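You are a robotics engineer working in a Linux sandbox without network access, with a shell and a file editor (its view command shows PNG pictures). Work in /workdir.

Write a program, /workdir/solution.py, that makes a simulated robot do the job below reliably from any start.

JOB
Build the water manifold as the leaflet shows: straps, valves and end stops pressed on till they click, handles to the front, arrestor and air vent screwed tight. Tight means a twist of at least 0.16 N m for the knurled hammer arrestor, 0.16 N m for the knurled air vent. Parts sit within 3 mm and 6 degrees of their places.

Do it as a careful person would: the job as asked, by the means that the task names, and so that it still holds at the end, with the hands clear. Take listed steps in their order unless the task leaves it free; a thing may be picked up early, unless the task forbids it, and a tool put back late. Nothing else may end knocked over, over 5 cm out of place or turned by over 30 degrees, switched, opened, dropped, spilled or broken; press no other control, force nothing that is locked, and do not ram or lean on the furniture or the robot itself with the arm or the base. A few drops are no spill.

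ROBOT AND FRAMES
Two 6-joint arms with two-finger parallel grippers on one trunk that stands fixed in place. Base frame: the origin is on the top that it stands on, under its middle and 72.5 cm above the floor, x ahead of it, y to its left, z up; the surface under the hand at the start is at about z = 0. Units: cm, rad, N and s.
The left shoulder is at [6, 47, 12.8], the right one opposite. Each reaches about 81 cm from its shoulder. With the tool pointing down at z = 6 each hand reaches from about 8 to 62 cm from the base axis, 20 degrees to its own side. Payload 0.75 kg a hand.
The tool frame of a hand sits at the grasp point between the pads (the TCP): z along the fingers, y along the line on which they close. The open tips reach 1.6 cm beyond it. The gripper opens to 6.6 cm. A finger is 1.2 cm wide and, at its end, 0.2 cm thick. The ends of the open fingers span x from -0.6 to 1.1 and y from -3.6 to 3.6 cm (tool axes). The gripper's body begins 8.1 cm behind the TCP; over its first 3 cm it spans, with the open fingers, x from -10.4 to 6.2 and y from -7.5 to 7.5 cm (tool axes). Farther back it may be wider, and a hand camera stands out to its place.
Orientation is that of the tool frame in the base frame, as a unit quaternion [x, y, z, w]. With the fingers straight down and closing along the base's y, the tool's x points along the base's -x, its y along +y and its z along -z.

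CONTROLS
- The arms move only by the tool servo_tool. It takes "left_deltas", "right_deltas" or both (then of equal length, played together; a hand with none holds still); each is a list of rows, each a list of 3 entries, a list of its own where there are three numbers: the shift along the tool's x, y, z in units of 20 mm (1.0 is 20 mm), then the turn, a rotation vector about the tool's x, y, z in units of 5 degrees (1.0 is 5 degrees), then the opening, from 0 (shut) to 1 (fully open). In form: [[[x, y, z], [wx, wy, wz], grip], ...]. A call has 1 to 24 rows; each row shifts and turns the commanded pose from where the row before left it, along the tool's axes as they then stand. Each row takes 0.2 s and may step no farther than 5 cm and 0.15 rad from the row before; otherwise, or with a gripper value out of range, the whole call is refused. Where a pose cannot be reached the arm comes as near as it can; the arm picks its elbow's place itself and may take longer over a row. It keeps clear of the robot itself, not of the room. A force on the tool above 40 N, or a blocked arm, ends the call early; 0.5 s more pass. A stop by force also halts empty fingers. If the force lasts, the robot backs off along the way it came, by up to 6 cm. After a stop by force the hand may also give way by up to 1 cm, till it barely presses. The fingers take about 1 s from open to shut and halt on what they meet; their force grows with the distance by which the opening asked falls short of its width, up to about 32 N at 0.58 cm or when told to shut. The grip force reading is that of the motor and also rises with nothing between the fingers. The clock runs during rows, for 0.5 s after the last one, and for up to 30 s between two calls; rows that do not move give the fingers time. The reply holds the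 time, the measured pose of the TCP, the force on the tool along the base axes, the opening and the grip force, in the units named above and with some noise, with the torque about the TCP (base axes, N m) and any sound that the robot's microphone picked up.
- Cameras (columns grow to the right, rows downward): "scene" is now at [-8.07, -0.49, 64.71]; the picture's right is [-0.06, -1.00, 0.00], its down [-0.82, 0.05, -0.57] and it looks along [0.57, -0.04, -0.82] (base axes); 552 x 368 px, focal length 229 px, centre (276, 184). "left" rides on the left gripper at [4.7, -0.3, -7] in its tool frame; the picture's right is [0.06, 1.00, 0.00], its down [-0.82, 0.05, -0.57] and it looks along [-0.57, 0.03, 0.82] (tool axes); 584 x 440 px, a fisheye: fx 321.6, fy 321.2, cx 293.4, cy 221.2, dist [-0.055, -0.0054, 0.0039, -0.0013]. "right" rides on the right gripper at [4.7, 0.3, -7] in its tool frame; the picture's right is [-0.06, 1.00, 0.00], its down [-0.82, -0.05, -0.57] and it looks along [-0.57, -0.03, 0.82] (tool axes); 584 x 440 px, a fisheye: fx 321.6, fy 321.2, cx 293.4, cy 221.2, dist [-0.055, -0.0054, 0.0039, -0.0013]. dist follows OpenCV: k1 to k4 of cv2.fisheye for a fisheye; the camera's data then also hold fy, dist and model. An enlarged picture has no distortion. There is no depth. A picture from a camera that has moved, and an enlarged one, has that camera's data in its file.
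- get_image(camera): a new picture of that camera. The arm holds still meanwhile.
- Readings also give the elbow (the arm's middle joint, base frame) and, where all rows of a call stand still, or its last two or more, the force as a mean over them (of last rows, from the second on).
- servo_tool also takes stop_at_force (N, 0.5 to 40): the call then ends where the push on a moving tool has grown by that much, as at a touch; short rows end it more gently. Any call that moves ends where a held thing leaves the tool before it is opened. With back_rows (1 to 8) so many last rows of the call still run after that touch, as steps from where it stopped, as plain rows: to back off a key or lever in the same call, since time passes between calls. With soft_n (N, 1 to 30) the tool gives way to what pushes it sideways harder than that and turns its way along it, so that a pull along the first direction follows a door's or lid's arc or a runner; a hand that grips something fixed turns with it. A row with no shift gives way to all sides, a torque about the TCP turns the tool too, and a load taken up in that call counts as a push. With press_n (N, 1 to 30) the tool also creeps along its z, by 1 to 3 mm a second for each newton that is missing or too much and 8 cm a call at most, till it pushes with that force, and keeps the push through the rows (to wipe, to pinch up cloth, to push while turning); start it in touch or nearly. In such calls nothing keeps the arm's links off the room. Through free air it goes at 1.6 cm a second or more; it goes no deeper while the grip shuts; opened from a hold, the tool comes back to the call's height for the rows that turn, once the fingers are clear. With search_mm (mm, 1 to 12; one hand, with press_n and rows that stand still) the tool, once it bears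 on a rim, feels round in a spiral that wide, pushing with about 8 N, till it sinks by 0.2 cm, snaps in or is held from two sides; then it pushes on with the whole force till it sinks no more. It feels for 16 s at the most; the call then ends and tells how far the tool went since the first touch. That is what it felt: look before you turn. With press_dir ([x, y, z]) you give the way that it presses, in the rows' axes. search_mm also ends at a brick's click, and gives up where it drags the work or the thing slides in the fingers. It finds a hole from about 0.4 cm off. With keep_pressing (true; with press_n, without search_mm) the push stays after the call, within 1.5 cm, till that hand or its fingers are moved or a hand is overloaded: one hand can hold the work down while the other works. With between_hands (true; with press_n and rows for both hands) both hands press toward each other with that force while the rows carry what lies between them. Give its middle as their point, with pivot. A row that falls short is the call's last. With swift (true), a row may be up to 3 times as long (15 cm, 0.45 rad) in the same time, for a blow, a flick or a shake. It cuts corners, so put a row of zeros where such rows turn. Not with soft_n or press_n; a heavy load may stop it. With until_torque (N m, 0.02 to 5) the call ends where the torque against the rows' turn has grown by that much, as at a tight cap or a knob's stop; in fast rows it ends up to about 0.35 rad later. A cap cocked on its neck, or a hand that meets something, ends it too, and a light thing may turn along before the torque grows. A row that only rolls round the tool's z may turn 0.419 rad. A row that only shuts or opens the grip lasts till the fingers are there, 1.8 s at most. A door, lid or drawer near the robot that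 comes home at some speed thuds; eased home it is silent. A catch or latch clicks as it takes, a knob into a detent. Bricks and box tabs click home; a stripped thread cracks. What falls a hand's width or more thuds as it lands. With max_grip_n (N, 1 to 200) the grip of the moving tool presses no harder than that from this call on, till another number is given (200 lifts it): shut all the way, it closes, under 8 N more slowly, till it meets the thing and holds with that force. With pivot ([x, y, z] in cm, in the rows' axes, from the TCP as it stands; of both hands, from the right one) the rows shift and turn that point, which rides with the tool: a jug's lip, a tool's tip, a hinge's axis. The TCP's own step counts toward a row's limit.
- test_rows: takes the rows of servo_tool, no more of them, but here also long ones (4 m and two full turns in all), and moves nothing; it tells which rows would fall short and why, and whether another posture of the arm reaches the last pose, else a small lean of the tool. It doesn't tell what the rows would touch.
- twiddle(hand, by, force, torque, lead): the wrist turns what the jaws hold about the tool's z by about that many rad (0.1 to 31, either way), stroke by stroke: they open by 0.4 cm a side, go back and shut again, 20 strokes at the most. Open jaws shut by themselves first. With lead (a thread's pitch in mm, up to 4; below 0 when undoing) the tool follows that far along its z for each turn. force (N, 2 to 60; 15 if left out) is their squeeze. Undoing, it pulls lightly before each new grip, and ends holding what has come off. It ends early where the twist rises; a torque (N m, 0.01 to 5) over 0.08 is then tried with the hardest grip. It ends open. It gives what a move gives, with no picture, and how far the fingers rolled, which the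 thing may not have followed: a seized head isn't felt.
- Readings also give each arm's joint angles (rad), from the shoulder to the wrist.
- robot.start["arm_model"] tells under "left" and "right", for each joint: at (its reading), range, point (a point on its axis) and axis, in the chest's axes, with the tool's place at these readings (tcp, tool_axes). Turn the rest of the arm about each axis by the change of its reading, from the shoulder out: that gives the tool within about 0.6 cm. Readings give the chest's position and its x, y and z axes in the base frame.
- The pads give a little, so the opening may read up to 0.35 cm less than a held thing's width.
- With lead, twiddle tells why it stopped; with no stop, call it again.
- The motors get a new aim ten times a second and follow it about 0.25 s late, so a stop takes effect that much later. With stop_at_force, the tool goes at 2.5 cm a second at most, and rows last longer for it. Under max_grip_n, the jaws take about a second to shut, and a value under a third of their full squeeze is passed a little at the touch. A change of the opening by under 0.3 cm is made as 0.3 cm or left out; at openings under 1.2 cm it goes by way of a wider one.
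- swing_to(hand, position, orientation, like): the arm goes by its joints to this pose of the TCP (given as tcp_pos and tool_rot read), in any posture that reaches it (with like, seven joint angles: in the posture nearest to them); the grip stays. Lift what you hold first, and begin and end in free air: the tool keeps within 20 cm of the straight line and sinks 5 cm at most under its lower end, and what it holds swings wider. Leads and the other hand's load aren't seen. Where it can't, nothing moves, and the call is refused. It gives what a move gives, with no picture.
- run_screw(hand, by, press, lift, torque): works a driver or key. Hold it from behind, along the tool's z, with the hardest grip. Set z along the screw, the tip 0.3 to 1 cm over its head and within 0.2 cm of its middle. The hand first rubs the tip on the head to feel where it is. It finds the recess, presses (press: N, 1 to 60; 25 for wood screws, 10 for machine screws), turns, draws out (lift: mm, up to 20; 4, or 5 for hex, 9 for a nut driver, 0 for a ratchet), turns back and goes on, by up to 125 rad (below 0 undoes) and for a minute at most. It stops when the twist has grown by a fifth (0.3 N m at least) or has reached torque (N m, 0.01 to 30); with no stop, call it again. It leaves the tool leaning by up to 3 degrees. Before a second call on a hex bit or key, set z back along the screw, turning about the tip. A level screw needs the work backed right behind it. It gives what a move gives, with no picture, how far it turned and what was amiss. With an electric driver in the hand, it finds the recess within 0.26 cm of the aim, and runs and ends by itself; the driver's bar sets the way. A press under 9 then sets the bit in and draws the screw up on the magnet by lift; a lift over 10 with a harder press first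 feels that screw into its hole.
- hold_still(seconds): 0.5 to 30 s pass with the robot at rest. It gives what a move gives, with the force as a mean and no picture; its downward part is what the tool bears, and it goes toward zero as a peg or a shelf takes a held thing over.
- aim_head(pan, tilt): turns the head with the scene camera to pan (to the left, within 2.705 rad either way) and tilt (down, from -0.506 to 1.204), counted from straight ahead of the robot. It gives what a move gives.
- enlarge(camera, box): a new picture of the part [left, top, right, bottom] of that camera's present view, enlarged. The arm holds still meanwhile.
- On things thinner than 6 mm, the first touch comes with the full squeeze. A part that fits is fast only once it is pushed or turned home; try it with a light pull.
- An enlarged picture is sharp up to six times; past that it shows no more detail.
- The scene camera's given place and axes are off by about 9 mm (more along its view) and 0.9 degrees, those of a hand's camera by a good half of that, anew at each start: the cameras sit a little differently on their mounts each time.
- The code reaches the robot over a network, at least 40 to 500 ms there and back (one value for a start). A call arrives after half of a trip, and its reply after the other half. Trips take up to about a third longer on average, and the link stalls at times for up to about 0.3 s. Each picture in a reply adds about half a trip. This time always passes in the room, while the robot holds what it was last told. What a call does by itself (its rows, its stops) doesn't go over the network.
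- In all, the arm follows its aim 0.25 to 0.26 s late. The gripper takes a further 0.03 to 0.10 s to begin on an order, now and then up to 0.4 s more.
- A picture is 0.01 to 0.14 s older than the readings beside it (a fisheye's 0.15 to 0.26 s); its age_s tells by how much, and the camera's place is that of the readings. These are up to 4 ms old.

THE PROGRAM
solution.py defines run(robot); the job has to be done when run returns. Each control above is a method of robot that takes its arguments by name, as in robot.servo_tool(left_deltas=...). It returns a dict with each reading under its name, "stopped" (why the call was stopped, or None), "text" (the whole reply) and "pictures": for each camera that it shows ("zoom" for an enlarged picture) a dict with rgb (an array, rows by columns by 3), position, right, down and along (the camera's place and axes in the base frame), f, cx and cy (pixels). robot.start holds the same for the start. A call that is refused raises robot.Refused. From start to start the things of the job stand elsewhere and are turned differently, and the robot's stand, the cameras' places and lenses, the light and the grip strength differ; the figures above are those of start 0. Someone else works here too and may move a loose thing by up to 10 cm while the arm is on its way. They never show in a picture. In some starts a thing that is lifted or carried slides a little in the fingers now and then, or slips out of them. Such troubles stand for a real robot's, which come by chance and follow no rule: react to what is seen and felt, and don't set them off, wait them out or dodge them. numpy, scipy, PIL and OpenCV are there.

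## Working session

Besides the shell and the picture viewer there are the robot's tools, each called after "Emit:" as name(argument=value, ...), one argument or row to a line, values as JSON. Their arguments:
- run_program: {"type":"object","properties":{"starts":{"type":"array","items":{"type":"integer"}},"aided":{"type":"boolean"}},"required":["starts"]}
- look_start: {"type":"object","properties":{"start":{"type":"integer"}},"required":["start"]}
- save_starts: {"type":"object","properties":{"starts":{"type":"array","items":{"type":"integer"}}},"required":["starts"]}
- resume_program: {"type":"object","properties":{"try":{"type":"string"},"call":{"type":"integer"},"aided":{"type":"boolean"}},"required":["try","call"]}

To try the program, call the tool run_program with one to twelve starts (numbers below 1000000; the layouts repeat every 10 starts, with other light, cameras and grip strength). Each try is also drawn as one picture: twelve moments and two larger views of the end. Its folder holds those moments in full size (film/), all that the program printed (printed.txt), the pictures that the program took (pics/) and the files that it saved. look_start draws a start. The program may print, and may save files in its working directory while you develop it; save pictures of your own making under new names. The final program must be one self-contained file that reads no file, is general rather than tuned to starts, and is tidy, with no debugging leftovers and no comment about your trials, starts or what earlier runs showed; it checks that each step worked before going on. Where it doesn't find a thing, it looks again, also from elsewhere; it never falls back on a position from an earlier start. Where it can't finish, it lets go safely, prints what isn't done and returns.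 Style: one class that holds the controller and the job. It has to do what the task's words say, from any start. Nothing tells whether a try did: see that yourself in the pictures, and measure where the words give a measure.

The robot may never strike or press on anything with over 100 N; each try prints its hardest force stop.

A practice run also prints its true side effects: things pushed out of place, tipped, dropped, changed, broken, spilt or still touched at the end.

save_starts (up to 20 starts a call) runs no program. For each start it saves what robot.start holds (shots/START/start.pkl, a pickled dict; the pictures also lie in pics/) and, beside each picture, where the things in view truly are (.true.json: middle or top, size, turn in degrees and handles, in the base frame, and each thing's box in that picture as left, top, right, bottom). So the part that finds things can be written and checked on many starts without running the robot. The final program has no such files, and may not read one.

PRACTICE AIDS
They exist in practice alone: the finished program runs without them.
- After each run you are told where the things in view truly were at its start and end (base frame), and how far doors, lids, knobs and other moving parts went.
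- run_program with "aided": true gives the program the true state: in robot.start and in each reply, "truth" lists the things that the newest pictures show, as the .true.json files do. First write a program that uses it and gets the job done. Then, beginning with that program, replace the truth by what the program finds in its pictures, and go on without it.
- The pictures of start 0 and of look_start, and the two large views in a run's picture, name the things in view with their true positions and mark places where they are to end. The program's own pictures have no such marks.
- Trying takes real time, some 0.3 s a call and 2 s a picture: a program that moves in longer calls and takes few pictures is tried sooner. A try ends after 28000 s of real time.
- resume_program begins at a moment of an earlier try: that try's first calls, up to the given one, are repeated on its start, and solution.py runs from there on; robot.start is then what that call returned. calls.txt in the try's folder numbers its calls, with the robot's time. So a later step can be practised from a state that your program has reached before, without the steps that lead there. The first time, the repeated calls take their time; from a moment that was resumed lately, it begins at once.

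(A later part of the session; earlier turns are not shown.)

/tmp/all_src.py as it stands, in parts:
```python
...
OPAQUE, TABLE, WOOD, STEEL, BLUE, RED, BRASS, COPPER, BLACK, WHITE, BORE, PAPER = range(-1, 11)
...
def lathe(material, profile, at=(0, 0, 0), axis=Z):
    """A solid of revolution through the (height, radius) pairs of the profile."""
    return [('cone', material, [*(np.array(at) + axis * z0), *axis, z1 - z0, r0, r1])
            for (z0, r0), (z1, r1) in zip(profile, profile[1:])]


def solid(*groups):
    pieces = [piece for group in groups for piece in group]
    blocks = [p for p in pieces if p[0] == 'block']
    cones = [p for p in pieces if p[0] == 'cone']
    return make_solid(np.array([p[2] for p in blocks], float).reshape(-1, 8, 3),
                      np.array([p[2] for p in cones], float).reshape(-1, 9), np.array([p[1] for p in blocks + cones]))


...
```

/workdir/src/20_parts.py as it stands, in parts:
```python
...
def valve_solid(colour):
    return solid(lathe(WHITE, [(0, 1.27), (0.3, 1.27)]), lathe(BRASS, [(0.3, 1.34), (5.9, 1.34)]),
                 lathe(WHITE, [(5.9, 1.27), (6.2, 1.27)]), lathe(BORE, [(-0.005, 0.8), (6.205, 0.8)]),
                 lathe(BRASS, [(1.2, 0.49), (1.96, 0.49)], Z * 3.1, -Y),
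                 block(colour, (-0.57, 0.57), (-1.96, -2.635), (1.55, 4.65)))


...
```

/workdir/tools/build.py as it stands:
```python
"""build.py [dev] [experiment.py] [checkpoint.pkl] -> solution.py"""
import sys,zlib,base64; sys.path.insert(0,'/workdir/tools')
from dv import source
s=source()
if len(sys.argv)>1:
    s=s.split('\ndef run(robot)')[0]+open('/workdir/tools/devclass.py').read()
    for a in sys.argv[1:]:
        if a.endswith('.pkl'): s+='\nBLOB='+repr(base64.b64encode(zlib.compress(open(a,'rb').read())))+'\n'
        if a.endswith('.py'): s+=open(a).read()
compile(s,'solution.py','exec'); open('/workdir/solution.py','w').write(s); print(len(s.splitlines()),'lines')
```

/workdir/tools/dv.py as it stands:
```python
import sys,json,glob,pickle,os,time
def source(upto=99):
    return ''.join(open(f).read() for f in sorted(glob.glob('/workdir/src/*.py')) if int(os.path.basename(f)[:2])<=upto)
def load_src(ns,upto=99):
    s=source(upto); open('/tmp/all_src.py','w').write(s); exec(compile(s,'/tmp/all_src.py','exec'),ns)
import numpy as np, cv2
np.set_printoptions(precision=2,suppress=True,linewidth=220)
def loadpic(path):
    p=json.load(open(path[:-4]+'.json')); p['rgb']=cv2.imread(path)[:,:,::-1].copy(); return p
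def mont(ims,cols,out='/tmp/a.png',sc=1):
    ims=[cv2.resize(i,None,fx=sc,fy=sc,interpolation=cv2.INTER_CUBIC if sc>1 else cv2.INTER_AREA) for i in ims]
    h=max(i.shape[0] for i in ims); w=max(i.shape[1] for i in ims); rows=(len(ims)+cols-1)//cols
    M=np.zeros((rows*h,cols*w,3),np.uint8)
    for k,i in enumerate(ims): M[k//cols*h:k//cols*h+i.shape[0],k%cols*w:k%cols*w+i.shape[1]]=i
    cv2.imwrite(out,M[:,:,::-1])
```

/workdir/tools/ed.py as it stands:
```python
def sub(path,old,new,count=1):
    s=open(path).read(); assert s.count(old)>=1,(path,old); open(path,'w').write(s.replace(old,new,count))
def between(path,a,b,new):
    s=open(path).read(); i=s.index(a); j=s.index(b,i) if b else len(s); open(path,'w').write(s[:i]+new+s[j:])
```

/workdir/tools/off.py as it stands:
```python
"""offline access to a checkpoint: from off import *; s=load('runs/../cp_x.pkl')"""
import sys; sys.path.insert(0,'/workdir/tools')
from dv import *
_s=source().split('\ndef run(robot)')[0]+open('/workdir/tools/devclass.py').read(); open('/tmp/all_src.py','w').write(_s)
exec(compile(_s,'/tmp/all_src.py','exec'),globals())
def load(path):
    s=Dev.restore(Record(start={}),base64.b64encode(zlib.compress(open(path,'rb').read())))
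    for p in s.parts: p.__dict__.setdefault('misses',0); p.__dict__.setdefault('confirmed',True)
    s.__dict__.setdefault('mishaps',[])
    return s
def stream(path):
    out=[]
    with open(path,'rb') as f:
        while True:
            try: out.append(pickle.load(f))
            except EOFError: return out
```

```bash
cd /workdir && cat src/35_search.py; cd tools; OMP_NUM_THREADS=1 python3 - <<'E'
from off import *
LAY=pickle.load(open('/workdir/layouts.pkl','rb'))
for k in range(10):
    print(k,[(n,round(float(at[2,2]),1)) for n,at in LAY[k] if at[2,2]<0.9])
E
```

```text
# ---------------------------------------------------------------- searching a picture for parts

STRAY = 0.3  # how well a pixel is explained by something unknown
SURE = 0.66  # the least that counts as a find


def mosaic(whole, tiles, f=720):
    """One sharp picture out of a camera's whole picture and enlarged parts of it."""
    scale = f / whole['f']
    size = tuple(int(n * scale) for n in whole['rgb'].shape[1::-1])
    centre = np.array([whole['cx'], whole['cy']]) * scale

    def spread_out(picture, layer):
        zoom = f / picture['f']
        shift = centre - 0.5 - zoom * (np.array([picture['cx'], picture['cy']]) - 0.5)
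        return cv2.warpAffine(layer.astype(np.float32), np.c_[np.eye(2) * zoom, shift], size, flags=cv2.INTER_CUBIC)

    rough = spread_out(whole, whole['rgb'])
    sharp = rough.copy()
    for tile in tiles:
        rgb = spread_out(tile, tile['rgb'])
        inside = cv2.erode(spread_out(tile, np.ones(tile['rgb'].shape[:2])), np.ones((5, 5))) > 0.5
        sharp[inside] = rgb[inside] * rough[inside].mean() / rgb[inside].mean()
    return dict(whole, rgb=np.clip(sharp, 0, 255), f=f, cx=centre[0], cy=centre[1])


def table_top(view):
    """The least and greatest x at which a view shows the table's colour."""
    rgb = cv2.blur(view.rgb, (6, 6))[::6, ::6]
    alike = np.abs(rgb / (rgb[..., 1:2] + 0.1) - TABLE_COLOUR / TABLE_COLOUR[1]).max(2) < 0.065
    rows, cols = np.nonzero(cv2.morphologyEx((alike & (rgb[..., 1] > 55)).astype(np.uint8), cv2.MORPH_OPEN, np.ones((5, 5))))
    return np.percentile(on_level(view, np.c_[cols, rows] * 6, 0)[:, 0], (0.1, 99.9))


def make_canvas(view, items, grain=0.22):
    """A coarse copy of a view that records how well the things placed so far explain each pixel."""
    origin = view.pose[:3, 3]
    scale = min(1.0, 1.2 * origin[2] / grain / view.f)
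    rgb = cv2.resize(view.rgb, None, fx=scale, fy=scale, interpolation=cv2.INTER_AREA)
    canvas = Record(pose=view.pose, f=view.f * scale, centre=(view.centre + 0.5) * scale - 0.5, grain=grain,
                    view=view, items=[])
    tone = tones(rgb)
    canvas.like = np.stack([likeness(tone, material) for material in range(PAPER + 1)], -1)
    around = cv2.medianBlur(np.minimum(tone[..., 2], 255).astype(np.uint8), 41)
    tint = cv2.GaussianBlur(rgb / (rgb[..., 1:2] + 1) * TABLE_COLOUR[1] / TABLE_COLOUR, (0, 0), 1)
    shade = np.clip((1.025 - tint[..., [0, 2]].mean(2)) / 0.03, 0, 1) * (tone[..., 1] < 0.2) * (tone[..., 2] > 28)
    canvas.like[..., TABLE] = np.maximum(canvas.like[..., TABLE], shade) * np.clip(7 - 4.5 * tone[..., 2] / (around + 1.0), 0, 1)
    canvas.like[..., PAPER] = np.maximum(canvas.like[..., TABLE], STRAY) + printed(rgb, grain) - 0.5
    canvas.rays = rays_through(canvas, np.stack(np.meshgrid(*map(np.arange, rgb.shape[1::-1])), -1))
    canvas.depth, canvas.material = np.full(rgb.shape[:2], 500.0), np.full(rgb.shape[:2], TABLE)
    canvas.explained = np.maximum(canvas.like[..., TABLE], STRAY)
    for shape, at in items:
        paint(canvas, shape, at)
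    return canvas


def printed(rgb, grain):
    """How much each place looks like fine dark print on a light sheet."""
    grey = rgb.mean(2)
    sheet = cv2.morphologyEx(grey, cv2.MORPH_CLOSE, np.ones((5, 5)))
    ink = np.clip((sheet - grey) / (sheet + 20) - 0.05, 0, 0.15)
    return np.clip(cv2.GaussianBlur(ink, (0, 0), 0.9 / grain) * 30, 0, 1)


def stamp(canvas, shape, at, most=None):
    """The pixels that a solid covers (about `most` of them): rows, columns, materials, depths, and their area."""
    corners = project(canvas, apply(at, shape.bounds))
    low = np.maximum(corners.min(0), 0).astype(int)
    high = np.minimum(corners.max(0) + 2, canvas.depth.shape[::-1]).astype(int)
    step = 1 if most is None else 1 + int(math.sqrt(np.maximum(high - low, 0).prod() / most))
    cols, rows = (a.ravel() for a in np.meshgrid(*(np.arange(a, b, step) for a, b in zip(low, high))))
    world = compose([(shape, at)])
    met, far, _ = cast(world, canvas.pose[:3, 3], canvas.rays[rows, cols])
    hit = met >= 0
    return rows[hit], cols[hit], world.material[met[hit]], far[hit], step * step


def paint(canvas, shape, at):
    canvas.items.append((shape, at))
    rows, cols, material, far, _ = stamp(canvas, shape, at)
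    front = far < canvas.depth[rows, cols]
    rows, cols, material = rows[front], cols[front], material[front]
    canvas.depth[rows, cols], canvas.material[rows, cols] = far[front], material
    canvas.explained[rows, cols] = np.where(np.isin(material, (OPAQUE, PAPER)), 1,
                                            np.maximum(canvas.like[rows, cols, material], STRAY))


def gains(canvas, rows, cols, material, far):
    """How much better pixels would be explained by these materials, and whether they would show."""
    shows = (rows >= 0) & (rows < canvas.depth.shape[0]) & (cols >= 0) & (cols < canvas.depth.shape[1])
    rows, cols = rows * shows, cols * shows
    shows &= far < canvas.depth[rows, cols]
    return (canvas.like[rows, cols, material] - canvas.explained[rows, cols]) * shows, shows


def gain_of(canvas, shape, at):
    """How many square cm more are explained by putting a solid there."""
    rows, cols, material, far, area = stamp(canvas, shape, at, 4000)
    return (gains(canvas, rows, cols, material, far)[0] * (far / canvas.f) ** 2).sum() * area


def appraise(canvas, shape, at):
    """Slides and turns a solid on its level till its outline fits. Returns that pose and how sure it is, 0 to 1."""
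    rows, cols, material, far, _ = stamp(canvas, shape, at, 4000)
    shows = gains(canvas, rows, cols, material, far)[1]
    telling = shows & ~np.isin(material, (STEEL, WHITE))
    if not telling.any() or shows.mean() < 0.25:
        return at, 0.0
    colours = canvas.like[rows, cols, material][telling].mean()
    edges = visible_edges(canvas.view, compose([(shape, at)] + canvas.items), [0], 4)
    if len(edges.point) < 10 or colours < 0.3:
        return at, 0.0
    gradient, pixels_per_cm = edge_gradient(canvas.view, edges), canvas.view.f / far.mean()
    rates = np.c_[gradient[:, :2], np.cross(edges.point - at[:3, 3], gradient)[:, 2]]
    place, merit = edge_candidates(canvas.view, edges, round(0.6 * pixels_per_cm))
    change, finest = np.zeros(3), max(1.5, 0.008 * np.ptp(shape.bounds, axis=0).max() * pixels_per_cm)
    for blur in np.geomspace(0.3 * pixels_per_cm, finest, 6):
        pull, weight = soft_match(place, merit, rates @ change, blur)
        change = posterior(np.diag([0.2, 0.2, 0.02]), rates, weight * edges.weight / blur ** 2, pull + rates @ change)[0]
    fit = np.average(soft_match(place, merit, rates @ change, finest)[1], weights=edges.weight)
    sure = min(colours / 0.75, 1) * min(fit / 0.75, 1) * (0.93 + 0.07 * at[2, 2])
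    return nudged(at, np.r_[change[:2], 0, 0, 0, change[2]]), sure


def overlaps(shape, at, items):
    """Whether a good part of a solid would lie inside others."""
    core = apply(at, 0.7 * shape.skin + 0.3 * shape.bounds.mean(0))
    return any(within(apply(inv(there), core), other.bounds[0], other.bounds[7]).mean() > 0.12 for other, there in items)


def climb(canvas, shape, at, step):
    """Slides and turns a solid on its level for as long as that gains anything."""
    size = np.linalg.norm(np.ptp(apply(at, shape.bounds)[:, :2], axis=0)) / 2
    best = gain_of(canvas, shape, at)
    while step > 0.09:
        before = best
        for twist in np.diag([1, 1, 0, 0, 0, 1 / size])[[0, 1, 5]] * step:
            for tried in (nudged(at, twist), nudged(at, -twist)):
                gain = gain_of(canvas, shape, tried)
                if gain > best:
                    at, best = tried, gain
                    break
        if best == before:
            step /= 2
    return at


def seeds(canvas, kind, count, allowed):
    """Pixels in the middle of unexplained patches of a kind's colours."""
    size = np.ptp(kind.solid.bounds, axis=0)
    blur = (np.clip(np.median(size) / 3, 0.6, 4) if size.max() > 12 else 0.6) / canvas.grain
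    spare = np.maximum(canvas.like[..., kind.colours].max(2) - canvas.explained, 0)
    spare, found = cv2.GaussianBlur(spare, (0, 0), blur) * allowed, []
    while len(found) < count and spare.max() > 0.12:
        found.append(np.array(np.unravel_index(spare.argmax(), spare.shape)[::-1]))
        cv2.circle(spare, found[-1].tolist(), int(max(size.max() / 4, 2.2) / canvas.grain), 0, -1)
    return found


def proposals(canvas, kind, seed, level):
    """The likeliest poses in which a kind of part could rest on a level near a pixel."""
    size = np.ptp(kind.solid.bounds, axis=0).max()
    steps = np.unique(np.round(np.linspace(-1, 1, 17) * max(size * 0.5, 2) / canvas.grain).astype(int))
    shifts = np.stack(np.meshgrid(steps, steps), -1).reshape(-1, 2)
    best = []
    for rest, span in kind.rests:
        scored = []
        for yaw in np.arange(0, span + 1e-3, np.clip(3 / size, 0.12, 0.5)):
            at = turned(Z, yaw) @ rest
            middle = apply(at, kind.solid.bounds.mean(0))
            at = pose(on_level(canvas, seed, level + middle[2]) - middle) @ at
            rows, cols, material, far, area = stamp(canvas, kind.solid, at, 700)
            gain = gains(canvas, rows + shifts[:, 1:], cols + shifts[:, :1], material, far)[0].sum(1) * area
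            ends = on_level(canvas, [seed, seed + shifts[gain.argmax()]], level + middle[2])
            scored.append((gain.max(), pose(ends[1] - ends[0]) @ at, span))
        best.append(max(scored, key=lambda item: item[0]))
    out = []
    for gain, at, span in best:
        if gain > 0.75 * max(item[0] for item in best):
            out.append(climb(canvas, kind.solid, at, np.clip(size / 25, 0.2, 0.8)))
            if span > 1.5 * math.pi:
                others = spun(kind.solid, out[-1], 16 if size < 8 and at[2, 2] > 0.5 else 2)[1:]
                out.append(climb(canvas, kind.solid, max(others, key=lambda other: gain_of(canvas, kind.solid, other)), 0.2))
    return out


def search(canvas, names, possible, levels, standing):
    """Finds parts of the named kinds, one for each mention, and paints them in. Returns names and poses.
    possible(points, level) tells how likely something rests at such places; standing are the solids known to be there."""
    missing, found, before = list(names), [], -1
    allowed = possible(on_level(canvas, np.stack(np.meshgrid(*map(np.arange, canvas.depth.shape[1::-1])), -1), 2), 0)
    while len(found) > before:
        before, tried = len(found), []
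        for name, level in itertools.product(sorted(set(missing)), levels):
            kind = KINDS[name]
            rivals = sum(KINDS[other].colours[0] == kind.colours[0] for other in missing)
            tried += [(name, *appraise(canvas, kind.solid, at)) for seed in seeds(canvas, kind, rivals + 3, allowed)
                      if level == 0 or possible(on_level(canvas, seed, level + 1), level)
                      for at in proposals(canvas, kind, seed, level) if possible(at[:3, 3], level)]
        least = None
        while True:
            taken = standing + [(KINDS[name].solid, at) for name, at in found]
            rated = [(gain_of(canvas, KINDS[name].solid, at) * sure ** 2, sure, name, at) for name, at, sure in tried
                     if name in missing and sure > SURE and not overlaps(KINDS[name].solid, at, taken)]
            rated = [item for item in rated if item[0] > 0.6]
            least = least or max((item[1] for item in rated), default=1) - 0.14
            rated = [item for item in rated if item[1] > least]
            if not rated:
                break
            name, at = max(rated, key=lambda item: item[0])[2:]
            found.append((name, at))
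            paint(canvas, KINDS[name].solid, at)
            missing.remove(name)
    return found
0 []
1 [('blue valve', -0.0), ('vent', -0.0)]
2 [('blue valve', -0.0)]
3 [('blue valve', -0.0)]
4 [('blue valve', -0.0)]
5 []
6 [('blue valve', -0.0)]
7 [('arrestor', -0.0)]
8 [('blue valve', -0.0)]
9 [('blue valve', -0.0)]
```

```bash
cd /workdir && python3 - <<'E'
import sys; sys.path.insert(0,'tools')
from ed import *
sub('src/20_parts.py',"""solid(lathe(WHITE, [(0, 1.27), (0.3, 1.27)]),
                           lathe(BRASS, [(0.3, 1.33), (2.66""","""solid(lathe(WHITE, [(0, 1.27), (0.3, 1.27)]), lathe(BORE, [(-0.005, 0.8), (2.2, 0.8)]),
                           lathe(BRASS, [(0.3, 1.33), (2.66""")
E
cd tools; OMP_NUM_THREADS=1 timeout 570 python3 rec_survey.py 1 11;  OMP_NUM_THREADS=1 timeout 570 python3 rec_survey.py 0 10 100; cat ../src/30_fit.py | sed -n 1,140p
```

```text
11 33s [-16.  93.] 0.84 missing [] | 
100 33s [-7. 71.] 0.97 missing [] | 
10 34s [-6. 77.] 0.89 missing [] | 


# ---------------------------------------------------------------- matching models to pictures

# Per material, from TABLE to PAPER: the middle and half range of its hue, its saturations and its brightnesses.
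LOOKS = np.array([(0, 180, 0, 0.19, 70, 999), (38, 8, 0.21, 0.56, 30, 205), (0, 180, 0, 0.2, 35, 999),
                  (216, 14, 0.3, 9, 12, 999), (4, 8, 0.3, 9, 15, 999), (43, 9, 0.53, 9, 22, 999),
                  (21, 10, 0.5, 9, 18, 999), (0, 180, 0, 0.2, 0, 65), (0, 180, 0, 0.24, 95, 999),
                  (0, 180, 0, 9, 0, 48), (0, 180, 0, 9, 0, 999)], np.float32)
TABLE_COLOUR = np.array([113, 124, 112], np.float32)


def tones(rgb):
    """Hue, saturation and brightness; highlights get back some of the saturation that they lose."""
    rgb = np.ascontiguousarray(rgb, np.float32)
    bright = rgb.max(-1)
    saturation = (bright - rgb.min(-1)) / (bright + 15)
    saturation += np.maximum(saturation - 0.11, 0) * np.maximum(bright - 170, 0) / 22
    return np.stack([cv2.cvtColor(rgb, cv2.COLOR_RGB2HSV)[..., 0], saturation, bright], -1)


def likeness(tone, material):
    """How well colours suit materials, from 0 to 1. Glare suits any metal."""
    hue, span, dullest, purest, darkest, brightest = np.moveaxis(LOOKS[material], -1, 0)
    h, s, v = np.moveaxis(tone, -1, 0)
    away = (np.maximum(np.abs((h - hue + 180) % 360 - 180) - span, 0) / 4) ** 2
    away += ((s - np.clip(s, dullest, purest)) / 0.06) ** 2 + ((v - np.clip(v, darkest, brightest)) / (4 + v / 9)) ** 2
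    return np.maximum(1 / (1 + away), np.isin(material, (BRASS, COPPER)) * np.clip((v - 170) / 30, 0, 0.8))


def make_view(picture, at):
    return Record(pose=at, f=picture['f'], centre=np.array([picture['cx'], picture['cy']]) - 0.5,
                  rgb=cv2.GaussianBlur(picture['rgb'].astype(np.float32), (0, 0), 0.7))


def balanced(view, camera):
    """Evens out a camera's colour cast, learnt from its first view, and each view's exposure, going by the table."""
    pixels = np.stack(np.meshgrid(*(np.arange(0, size, 6) for size in view.rgb.shape[1::-1])), -1)
    rgb, spot = view.rgb[::6, ::6], on_level(view, pixels, 0)
    rgb = rgb[(np.abs(spot[..., :2] - (26, 0)) < (28, 44)).all(-1) & (rgb[..., 1] > 55)]
    tints = rgb / rgb[:, 1:2]
    if camera.tint is None:
        camera.tint = TABLE_COLOUR / TABLE_COLOUR[1]
        for span in (0.2, 0.1, 0.06, 0.04):
            near = np.abs(tints - camera.tint).max(1) < span
            camera.tint = np.median(tints[near], 0) if near.any() else camera.tint
    near = np.abs(tints - camera.tint).max(1) < 0.035
    if near.sum() > 0.06 * pixels[..., 0].size:
        camera.gain = (TABLE_COLOUR[1] / np.median(rgb[near, 1])) ** 0.7
    view.rgb *= TABLE_COLOUR / TABLE_COLOUR[1] / camera.tint * camera.gain
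    view.tone = tones(view.rgb)
    return view


def visible_edges(view, world, wanted, spacing=6, clear=3.5):
    """The model edges of the wanted bodies that should show in the view, with the material on either side."""
    origin = view.pose[:3, 3]
    centre = apply(inv(view.pose), world.middle)
    near = np.linalg.norm(centre[:, :2], axis=1) - world.radius * 2.5 < centre[:, 2] * 1000 / view.f
    point, tangent, piece = outline(world, origin, spacing / view.f, np.isin(world.owner[:-1], wanted) & near)
    pixel = project(view, point)
    keep = in_frame(view, pixel, 6) & ((point - origin) @ view.pose[:3, 2] > 2)
    point, tangent, piece, pixel = point[keep], tangent[keep], piece[keep], pixel[keep]
    distance = np.linalg.norm(point - origin, axis=1)
    keep = cast(world, origin, unit(point - origin))[1] > distance - 0.03
    point, tangent, piece, pixel, distance = point[keep], tangent[keep], piece[keep], pixel[keep], distance[keep]
    along = unit(project(view, point + tangent * 0.01) - pixel)
    across = along[:, ::-1] * (1, -1)
    probes = pixel[:, None] + across[:, None] * np.array([-clear, -0.4, 0.4, clear])[:, None]
    met, far, normal = cast(world, origin, rays_through(view, probes.reshape(-1, 2)))
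    met, far, normal = met.reshape(-1, 4), far.reshape(-1, 4), normal.reshape(-1, 4, 3)
    material = world.material[met]
    step = np.abs(far[:, 1] - far[:, 2]) > 0.5
    crease = (normal[:, 1] * normal[:, 2]).sum(1) < 0.5
    differ = material[:, 1] != material[:, 2]
    keep = (differ | step | crease) & (met[:, 1:3] == piece[:, None]).any(1)
    keep &= (material[:, 0] == material[:, 1]) & (material[:, 3] == material[:, 2])
    keep &= (material >= 0).all(1)
    keep &= differ | ((normal[:, :2].prod(1).sum(1) > 0.8) & (normal[:, 2:].prod(1).sum(1) > 0.8))
    return Record(point=point[keep], across=across[keep], sides=material[keep, 1:3], piece=piece[keep],
                  owner=world.owner[piece[keep]], weight=np.where(differ, 1.0, 0.35)[keep])


def edge_candidates(view, edges, reach, count=4):
    """The likeliest places of each model edge in the picture, as offsets across it, and their merits."""
    pad = 4
    steps = np.arange(-reach - pad, reach + pad + 1)
    line = project(view, edges.point)[:, None] + edges.across[:, None] * steps[:, None]
    along = (edges.across[:, ::-1] * (1, -1))[:, None]
    rgb = sum(sample(view.rgb, line + along * k) for k in (-1.5, 0, 1.5)) / 3
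    tone = tones(rgb)
    slope = np.linalg.norm(rgb[:, 2:] - rgb[:, :-2], axis=2)
    before, at, after = (slope[:, pad - 1 + k:slope.shape[1] - pad + 1 + k] for k in (-1, 0, 1))
    first, second = tone[:, 1:-2 * pad + 1], tone[:, 2 * pad - 1:-1]
    contrast = at / (rgb[:, pad:-pad].mean(2) + 30)
    merit = contrast ** 2 / (contrast ** 2 + 0.08 ** 2) * (at > before) * (at >= after)
    merit *= np.sqrt(likeness(first, edges.sides[:, :1]) * likeness(second, edges.sides[:, 1:]))
    merit *= in_frame(view, line[:, pad:-pad], 3) * (0.5 + 0.5 * np.minimum(contrast / 0.4, 1))
    place = steps[pad:-pad] + np.clip(0.5 * (after - before) / np.maximum(2 * at - before - after, 1e-3), -0.5, 0.5)
    best = np.argsort(-merit, axis=1)[:, :count]
    return np.take_along_axis(place, best, 1), np.take_along_axis(merit, best, 1)


def edge_gradient(view, edges):
    """How many pixels each edge point moves across its edge per cm of shift."""
    local = apply(inv(view.pose), edges.point)
    flat = local[:, :2] / local[:, 2:]
    return np.c_[edges.across, -(edges.across * flat).sum(1)] * view.f / local[:, 2:] @ view.pose[:3, :3].T


def best_shift(view, edges, reach):
    """The shift in pixels that puts the most model edges between the right colours."""
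    keep = np.flatnonzero(edges.sides[:, 0] != edges.sides[:, 1])
    keep = keep[::len(keep) // 400 + 1]
    if len(keep) < 8:
        return np.zeros(2)
    pixel, across, sides = project(view, edges.point[keep]), edges.across[keep], edges.sides[keep]
    steps = np.arange(-reach, reach + 1, 3)
    shifts = np.stack(np.meshgrid(steps, steps), -1).reshape(-1, 2)
    score = np.zeros(len(shifts))
    for material in np.unique(sides):
        like = likeness(view.tone, material)
        for side, sign in ((0, 1), (1, -1)):
            mine = sides[:, side] == material
            if mine.any():
                at, out = pixel[mine, None] + shifts, across[mine, None] * 3.5 * sign
                score += (sample(like, at - out) - sample(like, at + out)).sum(0)
    return shifts[np.argmax(score * (1 - 0.15 * (shifts ** 2).sum(1) / reach ** 2))]


def soft_match(place, merit, predicted, blur):
    """Weighs each edge's candidates by merit and nearness: the pull on the edge and its weight."""
    gap = place - predicted[:, None]
    share = merit * np.exp(-0.5 * (gap / blur) ** 2)
    total = share.sum(1)
    return (share * gap).sum(1) / (total + 1e-12), total / (total + 0.15)
```

```bash
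cd /workdir && cp -r src src_bak_035 && python3 tools/build.py dev exp/e17.py
```

```text
2263 lines
```

Emit:
run_program(
  starts=[160,166,169,161],
)

```text
start 160: the program ran to its end; ended at 355 s after 155 calls; force stops 0; side effects: none; picture: runs/035_start160/film.png
truly, at the start (base frame, cm): blue manifold bar middle [51.1, -7.0, 2.4], turned -90.0 degrees; blue pex pipe middle [43.0, 32.7, 4.9], turned -90.0 degrees; blue pex pipe middle [48.0, 32.8, 4.9], turned -90.0 degrees; blue pex pipe middle [53.0, 32.8, 4.9], turned -90.0 degrees; blue pex pipe middle [43.0, 27.7, 4.9], turned -90.0 degrees; red manifold bar middle [44.5, 1.5, 2.4], turned -87.0 degrees; red pex pipe middle [48.0, 27.8, 4.9], turned -90.0 degrees; red pex pipe middle [53.0, 27.8, 4.9], turned -90.0 degrees; blue shut-off valve middle [19.9, 21.1, 3.1], turned -82.0 degrees; blue shut-off valve middle [25.5, 27.8, 3.1], turned -75.0 degrees; blue shut-off valve middle [16.6, 26.7, 3.1], turned -68.0 degrees; blue shut-off valve middle [32.9, 25.1, 3.1], turned -98.0 degrees; knurled hammer arrestor middle [41.7, -25.1, 5.4], turned -74.0 degrees; red shut-off valve middle [17.1, -17.0, 3.1], turned -81.0 degrees; red shut-off valve middle [23.1, -31.4, 3.1], turned -83.0 degrees; brass end stop middle [23.3, -24.1, 1.5], turned -93.0 degrees
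truly, at the end (base frame, cm): blue manifold bar middle [36.2, 0.1, 5.4], turned -90.0 degrees; blue pex pipe middle [43.0, 32.7, 4.9], turned -90.0 degrees; blue pex pipe middle [48.0, 32.8, 4.9], turned -90.0 degrees; blue pex pipe middle [53.0, 32.8, 4.9], turned -90.0 degrees; blue pex pipe middle [43.0, 27.7, 4.9], turned -90.0 degrees; red manifold bar middle [41.8, 1.8, 2.2], turned -90.0 degrees; red pex pipe middle [48.0, 27.8, 4.9], turned -90.0 degrees; red pex pipe middle [53.0, 27.8, 4.9], turned -90.0 degrees; blue shut-off valve middle [19.9, 21.1, 3.1], turned -82.0 degrees; blue shut-off valve middle [25.5, 27.8, 3.1], turned -75.0 degrees; blue shut-off valve middle [16.6, 26.7, 3.1], turned -68.0 degrees; blue shut-off valve middle [32.9, 25.1, 3.1], turned -98.0 degrees; knurled hammer arrestor middle [41.7, -25.1, 5.4], turned -74.0 degrees; red shut-off valve middle [17.1, -17.0, 3.1], turned -81.0 degrees; red shut-off valve middle [23.1, -31.4, 3.1], turned -83.0 degrees; brass end stop middle [23.3, -24.1, 1.5], turned -93.0 degrees
blue bar: the blue bar has left the fingers
red bar: the red bar has left the fingers
red bar: the arm was stopped on its way
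red bar: no hand can get at the red bar
red bar: no hand can get at the red bar
red bar: no hand can get at the red bar
red bar: no hand can get at the red bar
red bar: no hand can get at the red bar
red bar: no hand can get at the red bar
red bar: no hand can get at the red bar
red bar: no hand can get at the red bar
Not done: red bar, strap, strap, vent, arrestor, blue valve, blue valve, blue valve, blue valve, red valve, red valve, end stop, end stop, blue pipe, blue pipe, blue pipe, blue pipe, red pipe, red pipe

start 166: the program ran to its end; ended at 519 s after 170 calls; force stops 0; side effects: none; picture: runs/035_start166/film.png
truly, at the start (base frame, cm): blue manifold bar middle [46.8, -13.0, 2.4], turned 93.0 degrees; blue pex pipe middle [38.9, 26.8, 4.9], turned -87.0 degrees; blue pex pipe middle [43.9, 27.0, 4.9], turned -87.0 degrees; blue pex pipe middle [48.9, 27.3, 4.9], turned -87.0 degrees; blue pex pipe middle [39.1, 21.8, 4.9], turned -87.0 degrees; red manifold bar middle [40.6, -7.0, 2.4], turned -93.0 degrees; red pex pipe middle [44.1, 22.0, 4.9], turned -87.0 degrees; red pex pipe middle [49.1, 22.3, 4.9], turned -87.0 degrees; blue shut-off valve middle [20.9, 18.1, 1.2], turned -57.0 degrees; blue shut-off valve middle [13.1, 14.6, 3.1], turned -69.0 degrees; blue shut-off valve middle [7.6, 23.1, 3.1], turned -58.0 degrees; blue shut-off valve middle [30.2, 17.3, 3.1], turned -97.0 degrees; knurled hammer arrestor middle [40.6, -27.0, 5.4], turned -73.0 degrees; red shut-off valve middle [11.4, -19.1, 3.1], turned -92.0 degrees; red shut-off valve middle [18.7, -28.5, 3.1], turned -127.0 degrees; brass end stop middle [27.6, -27.6, 1.5], turned -82.0 degrees
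truly, at the end (base frame, cm): blue manifold bar middle [51.6, -30.2, 4.6], turned 0.0 degrees; blue pex pipe middle [38.9, 26.8, 4.9], turned -87.0 degrees; blue pex pipe middle [43.9, 27.0, 4.9], turned -87.0 degrees; blue pex pipe middle [48.9, 27.3, 4.9], turned -87.0 degrees; blue pex pipe middle [39.1, 21.8, 4.9], turned -87.0 degrees; red manifold bar middle [47.2, -32.3, 2.4], turned 90.0 degrees; red pex pipe middle [44.1, 22.0, 4.9], turned -87.0 degrees; red pex pipe middle [49.1, 22.3, 4.9], turned -87.0 degrees; blue shut-off valve middle [20.9, 18.1, 1.2], turned -57.0 degrees; blue shut-off valve middle [13.1, 14.6, 3.1], turned -69.0 degrees; blue shut-off valve middle [7.6, 23.1, 3.1], turned -58.0 degrees; blue shut-off valve middle [30.2, 17.3, 3.1], turned -97.0 degrees; knurled hammer arrestor middle [40.6, -27.0, 5.4], turned -75.0 degrees; red shut-off valve middle [11.4, -19.1, 3.1], turned -92.0 degrees; red shut-off valve middle [18.7, -28.5, 3.1], turned -127.0 degrees; brass end stop middle [27.6, -27.6, 1.5], turned -82.0 degrees
blue bar: the blue bar has left the fingers
blue bar: the blue bar is not where it was thought to be
blue bar: the blue bar is not where it was thought to be
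blue bar: the blue bar is not where it was thought to be
blue bar: the blue bar is not where it was thought to be
blue bar: the blue bar is not where it was thought to be
blue bar: the blue bar is not where it was thought to be
blue bar: the blue bar is not where it was thought to be
blue bar: the blue bar is not where it was thought to be
blue bar: the blue bar is not where it was thought to be
Not done: blue bar, red bar, strap, strap, vent, arrestor, blue valve, blue valve, blue valve, blue valve, red valve, red valve, end stop, end stop, blue pipe, blue pipe, blue pipe, blue pipe, red pipe, red pipe

start 169: the program ran to its end; ended at 2715 s after 1131 calls; force stops 1, the hardest at 40 N; side effects: manifold hot valve1 is still touched; picture: runs/035_start169/film.png
truly, at the start (base frame, cm): blue manifold bar middle [35.6, -8.1, 2.4], turned -88.0 degrees; blue pex pipe middle [24.6, 25.3, 4.9], turned -93.0 degrees; blue pex pipe middle [29.6, 25.0, 4.9], turned -93.0 degrees; blue pex pipe middle [34.6, 24.7, 4.9], turned -93.0 degrees; blue pex pipe middle [24.3, 20.3, 4.9], turned -93.0 degrees; red manifold bar middle [29.1, -4.7, 2.4], turned -89.0 degrees; red pex pipe middle [29.3, 20.0, 4.9], turned -93.0 degrees; red pex pipe middle [34.3, 19.7, 4.9], turned -93.0 degrees; blue shut-off valve middle [8.4, 19.7, 3.1], turned -90.0 degrees; blue shut-off valve middle [-0.7, 12.9, 3.1], turned -108.0 degrees; blue shut-off valve middle [7.7, 31.1, 1.2], turned -132.0 degrees; blue shut-off valve middle [16.3, 18.8, 3.1], turned -84.0 degrees; knurled hammer arrestor middle [25.9, -26.7, 5.4], turned -85.0 degrees; red shut-off valve middle [7.1, -29.3, 3.1], turned -88.0 degrees; red shut-off valve middle [-2.9, -22.2, 3.1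], turned -71.0 degrees; brass end stop middle [18.9, -28.6, 1.5], turned -98.0 degrees
truly, at the end (base frame, cm): blue manifold bar middle [21.2, -4.9, 5.4], turned -90.0 degrees; blue pex pipe middle [21.3, -10.3, 14.1], turned -147.0 degrees; blue pex pipe middle [22.5, 14.3, 0.8], turned 96.0 degrees; blue pex pipe middle [21.2, 0.5, 14.1], turned 18.0 degrees; blue pex pipe middle [21.2, -4.9, 14.1], turned -135.0 degrees; red manifold bar middle [12.8, -5.0, 5.4], turned -90.0 degrees; red pex pipe middle [30.2, 23.6, 3.8], turned -69.0 degrees; red pex pipe middle [12.7, 5.8, 14.1], turned -62.0 degrees; blue shut-off valve middle [20.6, -10.3, 8.7], turned -89.0 degrees; blue shut-off valve middle [20.5, -4.9, 8.7], turned -90.0 degrees; blue shut-off valve middle [20.5, 0.5, 8.7], turned -90.0 degrees; blue shut-off valve middle [17.9, 5.3, 3.2], turned 0.0 degrees; knurled hammer arrestor middle [21.2, -15.7, 11.0], turned -67.0 degrees; red shut-off valve middle [12.1, 5.8, 8.7], turned -90.0 degrees; red shut-off valve middle [1.1, -34.4, 1.5], turned -28.0 degrees; brass end stop middle [12.8, -10.4, 7.1], turned 33.0 degrees
blue bar: the blue bar has left the fingers
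red bar: the red bar has left the fingers
strap: the strap has left the fingers
strap: the strap has left the fingers
vent: the vent has left the fingers
vent: the vent is not where it was thought to be
vent: the vent is not where it was thought to be
vent: no vent is to be seen
vent: no vent is to be seen
arrestor: the arrestor has left the fingers
blue valve: the blue valve has left the fingers
blue valve: the blue valve has left the fingers
blue valve: the blue valve has left the fingers
blue valve: the blue valve is not home
blue valve: the blue valve is not home
blue valve: no blue valve is to be seen
blue valve: no blue valve is to be seen
blue valve: no blue valve is to be seen
blue valve: no blue valve is to be seen
blue valve: no blue valve is to be seen
red valve: the red valve has left the fingers
red valve: the red valve has left the fingers
red valve: no hand can get at the red valve
red valve: no hand can get at the red valve
red valve: no red valve is to be seen
red valve: no red valve is to be seen
end stop: the end stop has left the fingers
end stop: the end stop has left the fingers
blue pipe: the blue pipe has left the fingers
blue pipe: the blue pipe has left the fingers
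blue pipe: the blue pipe has left the fingers
red pipe: the red pipe has left the fingers
red pipe: the red pipe is not where it was thought to be
red pipe: the red pipe is not where it was thought to be
The manifold is built.

start 161: the program ran to its end; ended at 282 s after 117 calls; force stops 0; side effects: none; picture: runs/035_start161/film.png
truly, at the start (base frame, cm): blue manifold bar middle [44.9, 0.4, 2.4], turned -89.0 degrees; blue pex pipe middle [35.4, 25.9, 4.9], turned -86.0 degrees; blue pex pipe middle [40.4, 26.2, 4.9], turned -86.0 degrees; blue pex pipe middle [45.4, 26.6, 4.9], turned -86.0 degrees; blue pex pipe middle [35.8, 20.9, 4.9], turned -86.0 degrees; red manifold bar middle [39.7, -5.2, 2.4], turned -89.0 degrees; red pex pipe middle [40.8, 21.3, 4.9], turned -86.0 degrees; red pex pipe middle [45.8, 21.6, 4.9], turned -86.0 degrees; blue shut-off valve middle [19.3, 19.9, 3.1], turned -101.0 degrees; blue shut-off valve middle [11.7, 15.8, 3.1], turned -120.0 degrees; blue shut-off valve middle [15.3, 27.4, 1.2], turned -42.0 degrees; blue shut-off valve middle [25.6, 21.9, 3.1], turned -106.0 degrees; knurled hammer arrestor middle [43.3, -27.6, 5.4], turned -72.0 degrees; red shut-off valve middle [23.0, -28.3, 3.1], turned -67.0 degrees; red shut-off valve middle [10.9, -25.4, 3.1], turned -63.0 degrees; brass end stop middle [30.7, -28.8, 1.5], turned -61.0 degrees
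truly, at the end (base frame, cm): blue manifold bar middle [36.9, -3.2, 2.3], turned -88.0 degrees; blue pex pipe middle [35.4, 25.9, 4.9], turned -86.0 degrees; blue pex pipe middle [40.4, 26.2, 4.9], turned -86.0 degrees; blue pex pipe middle [45.4, 26.6, 4.9], turned -86.0 degrees; blue pex pipe middle [35.8, 20.9, 4.9], turned -86.0 degrees; red manifold bar middle [53.1, 31.7, 2.4], turned -90.0 degrees; red pex pipe middle [40.8, 21.3, 4.9], turned -86.0 degrees; red pex pipe middle [45.8, 21.6, 4.9], turned -86.0 degrees; blue shut-off valve middle [19.3, 19.9, 3.1], turned -101.0 degrees; blue shut-off valve middle [11.7, 15.8, 3.1], turned -120.0 degrees; blue shut-off valve middle [15.3, 27.4, 1.2], turned -42.0 degrees; blue shut-off valve middle [25.6, 21.9, 3.1], turned -106.0 degrees; knurled hammer arrestor middle [43.3, -27.6, 5.4], turned -72.0 degrees; red shut-off valve middle [23.0, -28.3, 3.1], turned -67.0 degrees; red shut-off valve middle [10.9, -25.4, 3.1], turned -63.0 degrees; brass end stop middle [30.7, -28.8, 1.5], turned -61.0 degrees
blue bar: the blue bar has left the fingers
blue bar: no hand can get at the blue bar
blue bar: no hand can get at the blue bar
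blue bar: no hand can get at the blue bar
blue bar: no hand can get at the blue bar
blue bar: no hand can get at the blue bar
blue bar: no hand can get at the blue bar
blue bar: no hand can get at the blue bar
blue bar: no hand can get at the blue bar
blue bar: no hand can get at the blue bar
Not done: blue bar, red bar, strap, strap, vent, arrestor, blue valve, blue valve, blue valve, blue valve, red valve, red valve, end stop, end stop, blue pipe, blue pipe, blue pipe, blue pipe, red pipe, red pipe
```

```bash
cd /workdir; for k in 160 166 161; do echo == $k; grep -E "FILL|SETBACK|PICK|PUT|TURN|INSPECT|forget|found|SURVEY|DONE|failed look|DROP|>" runs/035_start$k/log.txt | sed -n '22,70p' | cut -c1-190; done
```

```text
== 160
[10 11s]   found end stop [23.13 -24.16 1.48] up 1.0 yaw 0
[10 11s]   found vent [41.03 -32.09 3.58] up 1.0 yaw 0
[10 11s] SURVEY 36s missing [] poor 
[19 65s] INSPECT [52.88 32.77 4.90] 0
[22 72s] INSPECT [16.48 26.55 3.10] 0
[24 77s] FILL 1 blue bar
[24 77s] PICK blue bar [51.14 -7.16 2.36] right cost 0.52 tilt 20 h (0, 0, 2.1) w 2.56 gap 1.8 hid 0  to [36.18 -0.12 2.98]
[34 100s] DROP blue bar [51.00 -7.37 6.22]
[37 107s]   forget blue bar [35.93 0.08 10.16] 323/0.54
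[37 107s] SETBACK the blue bar has left the fingers
[45 115s]   found blue bar [50.89 -7.40 2.36] up 1.0 yaw -89
[45 115s] SURVEY 11s missing [] poor 
[45 115s] INSPECT [50.86 -7.40 2.36] 0
[47 131s] FILL 1 blue bar
[47 131s] PICK blue bar [50.86 -7.39 2.36] right cost 0.96 tilt -10 h (0, 0, 2.1) w 2.56 gap 1.8 hid 0  to [36.21 -0.05 3.01]
[72 177s] DONE blue bar misfit 0.05 [-0.05 -0.01 -0.00 -0.00 -0.05 -0.00] 312/0.72
[72 177s] FILL 2 red bar
[72 177s] PICK red bar [44.48 1.45 2.35] left cost 0.31 tilt 10 h (0, 0, 2.1) w 2.56 gap 1.8 hid 0  to [27.81 -0.04 2.99]
[83 203s] DROP red bar [42.21 1.48 11.30]
[86 210s]   forget red bar [28.13 -0.22 10.58] 355/0.71
[86 210s] SETBACK the red bar has left the fingers
[94 218s]   found red bar [44.62 2.16 2.36] up 1.0 yaw -92
[94 218s] SURVEY 10s missing [] poor 
[94 218s] INSPECT [44.62 2.15 2.36] 0
[96 234s] FILL 2 red bar
[96 234s] PICK red bar [44.64 2.15 2.35] right cost 0.53 tilt 20 h (0, 0, 2.1) w 2.56 gap 1.8 hid 0  to [27.82 -0.11 3.01]
[105 258s]   > servo_tool stopped in row 5 (right hand): the held thing left the tool; the commanded pose is now the measured one  
[106 259s] SETBACK the arm was stopped on its way
[106 259s]   forget red bar [39.08 2.70 13.83] 326/0.67
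[114 267s]   found red bar [41.72 1.69 1.28] up 0.0 yaw -90
[114 267s] SURVEY 9s missing [] poor 
[114 267s] INSPECT [41.67 1.70 1.28] 0
[116 283s] FILL 2 red bar
[116 283s] SETBACK no hand can get at the red bar
[123 294s] SURVEY 3s missing [] poor 
[123 294s] FILL 2 red bar
[123 294s] SETBACK no hand can get at the red bar
[128 294s] SURVEY 3s missing [] poor 
[128 294s] FILL 2 red bar
[128 294s] SETBACK no hand can get at the red bar
[133 294s] SURVEY 3s missing [] poor 
[133 294s] FILL 2 red bar
[133 294s] SETBACK no hand can get at the red bar
[138 294s] SURVEY 3s missing [] poor 
[138 294s] FILL 2 red bar
[138 294s] SETBACK no hand can get at the red bar
[143 294s] SURVEY 3s missing [] poor 
[143 294s] FILL 2 red bar
[143 294s] SETBACK no hand can get at the red bar
== 166
[10 11s]   found blue valve [14.07 14.41 3.10] up 1.0 yaw -68
[10 11s]   found vent [39.68 -35.77 3.57] up 1.0 yaw 0
[10 11s] SURVEY 36s missing [] poor 
[19 65s] INSPECT [49.56 26.78 4.91] 0
[22 72s] INSPECT [8.02 22.92 3.10] 0
[25 80s] FILL 1 blue bar
[25 80s] PICK blue bar [47.05 -13.48 2.37] right cost 0.21 tilt -0 h (0, 0, 2.1) w 2.56 gap 1.8 hid 0  to [31.40 -5.34 2.99]
[35 107s] DROP blue bar [41.29 -10.23 16.97]
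[39 117s]   forget blue bar [31.47 -5.38 10.02] 309/0.69
[39 117s] SETBACK the blue bar has left the fingers
[47 125s]   forget red bar [40.64 -7.58 2.36] 199/0.14
[47 125s]   found red bar [39.73 -7.94 2.36] up 1.0 yaw -94
[47 125s]   found blue bar [40.75 -11.06 2.36] up 1.0 yaw 169
[47 125s] SURVEY 13s missing [] poor 
[47 125s] INSPECT [39.73 -7.95 2.36] 0
[49 144s] FILL 1 blue bar
[49 144s] PICK blue bar [40.48 -10.99 2.36] right cost 2.66 tilt -0 h (0, 0, 3.9) w 1.54 gap 1.8 hid 1  to [31.22 -5.40 3.01]
[51 149s]   forget blue bar [40.48 -10.99 2.36] 158/0.46
[51 149s]   found blue bar [33.29 -9.27 4.16] up 1.0 yaw -11
[51 149s]   failed look [0.17]
[51 149s]   forget blue bar [40.47 -10.98 2.36] 158/0.46
[51 149s] SETBACK the blue bar is not where it was thought to be
[58 163s] SURVEY 3s missing [] poor blue_bar:217/0.35
[58 163s] INSPECT [33.29 -9.45 4.20] 0
[60 172s] FILL 1 blue bar
[60 172s] PICK blue bar [33.28 -9.47 4.20] right cost 0.26 tilt -0 h (0, 0, 2.1) w 2.56 gap 1.8 hid 0  to [31.22 -5.38 3.01]
[62 176s]   forget blue bar [33.28 -9.47 4.20] 178/0.37
[62 176s]   found blue bar [28.32 -8.61 4.16] up 1.0 yaw 169
[62 176s]   failed look [0.31]
[62 176s]   forget blue bar [33.29 -9.47 4.20] 178/0.37
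[62 176s] SETBACK the blue bar is not where it was thought to be
[69 191s]   forget blue bar [28.25 -8.58 4.20] 216/0.31
[69 191s] SURVEY 10s missing ['blue bar'] poor 
[69 191s] INSPECT [33.28 -9.47 0.00] 0
[71 207s]   found blue bar [46.39 -11.98 2.36] up 1.0 yaw 169
[71 207s] FILL 1 blue bar
[71 207s] PICK blue bar [45.53 -11.88 2.36] right cost 0.32 tilt -0 h (0, 0, 2.1) w 2.56 gap 1.8 hid 0  to [31.20 -5.39 3.01]
[74 222s]   forget blue bar [45.53 -11.88 2.36] 122/0.49
[74 222s]   failed look [0.16]
[74 222s]   forget blue bar [45.53 -11.89 2.36] 122/0.49
[74 222s] SETBACK the blue bar is not where it was thought to be
[82 236s] SURVEY 9s missing ['blue bar'] poor 
[82 236s] INSPECT [45.53 -11.88 0.00] 0
[84 252s]   found blue bar [38.58 -9.07 1.28] up 0.0 yaw -11
[84 252s] FILL 1 blue bar
[84 252s] PICK red bar [39.65 -7.96 2.37] right cost 1.35 tilt 10 h (0, 0, 2.1) w 2.56 gap 1.8 hid 0  to [47.00 -33.00 0.00]
[92 283s] PUT DOWN red bar
[107 314s] PICK blue bar [38.58 -9.05 1.28] left cost 4.91 tilt 50 h (0, 0, 3.9) w 1.54 gap 1.8 hid 0  to [41.00 -6.00 0.00]
[110 328s]   forget blue bar [38.58 -9.05 1.28] 42/0.02
== 161
[10 10s]   found end stop [32.26 -27.44 1.48] up 1.0 yaw 0
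[10 10s]   found vent [43.96 -38.63 1.80] up 0.0 yaw 75
[10 10s] SURVEY 38s missing [] poor 
[19 62s] INSPECT [45.79 28.07 4.91] 0
[22 69s] INSPECT [30.67 -45.93 0.68] 0
[25 74s] FILL 1 blue bar
[25 74s] PICK blue bar [45.54 1.61 2.37] left cost 1.14 tilt 20 h (0, 0, 2.1) w 2.56 gap 1.8 hid 0  to [31.88 -3.92 3.02]
[35 96s] DROP blue bar [37.79 -1.96 13.68]
[36 97s]   > servo_tool  heard: thud thud
[38 101s]   forget blue bar [32.25 -4.10 10.20] 357/0.55
[38 101s] SETBACK the blue bar has left the fingers
[46 109s]   forget red bar [40.38 -4.00 2.37] 198/0.09
[46 109s]   found red bar [42.93 -3.88 2.36] up 1.0 yaw -84
[46 109s]   found blue bar [37.48 -2.17 1.28] up 0.0 yaw -88
[46 109s] SURVEY 20s missing [] poor 
[46 109s] INSPECT [42.92 -3.88 2.36] 0
[48 135s]   forget blue bar [37.40 -2.20 1.28] 107/0.29
[48 135s] INSPECT [32.25 -4.10 0.00] 0
[50 150s] INSPECT [28.00 -11.00 0.00] 0
[52 161s]   found blue bar [37.36 -2.23 1.28] up 0.0 yaw -88
[52 161s] FILL 1 blue bar
[52 161s] PICK red bar [42.78 -4.00 2.36] left cost 1.64 tilt 20 h (0, 0, 2.1) w 2.56 gap 1.8 hid 0  to [53.00 33.00 0.00]
[61 193s] PUT DOWN red bar
[73 214s] SETBACK no hand can get at the blue bar
[80 224s] SURVEY 3s missing [] poor 
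[80 224s] FILL 1 blue bar
[80 224s] SETBACK no hand can get at the blue bar
[85 224s] SURVEY 3s missing [] poor 
[85 224s] FILL 1 blue bar
[85 224s] SETBACK no hand can get at the blue bar
[90 224s] SURVEY 3s missing [] poor 
[90 224s] FILL 1 blue bar
[90 224s] SETBACK no hand can get at the blue bar
[95 224s] SURVEY 3s missing [] poor 
[95 224s] FILL 1 blue bar
[95 224s] SETBACK no hand can get at the blue bar
[100 224s] SURVEY 3s missing [] poor 
[100 224s] FILL 1 blue bar
[100 224s] SETBACK no hand can get at the blue bar
[105 224s] SURVEY 3s missing [] poor 
[105 224s] FILL 1 blue bar
[105 224s] SETBACK no hand can get at the blue bar
[110 224s] SURVEY 3s missing [] poor 
[110 224s] FILL 1 blue bar
[110 224s] SETBACK no hand can get at the blue bar
[115 224s] SURVEY 3s missing [] poor 
[115 224s] FILL 1 blue bar
[115 224s] SETBACK no hand can get at the blue bar
```

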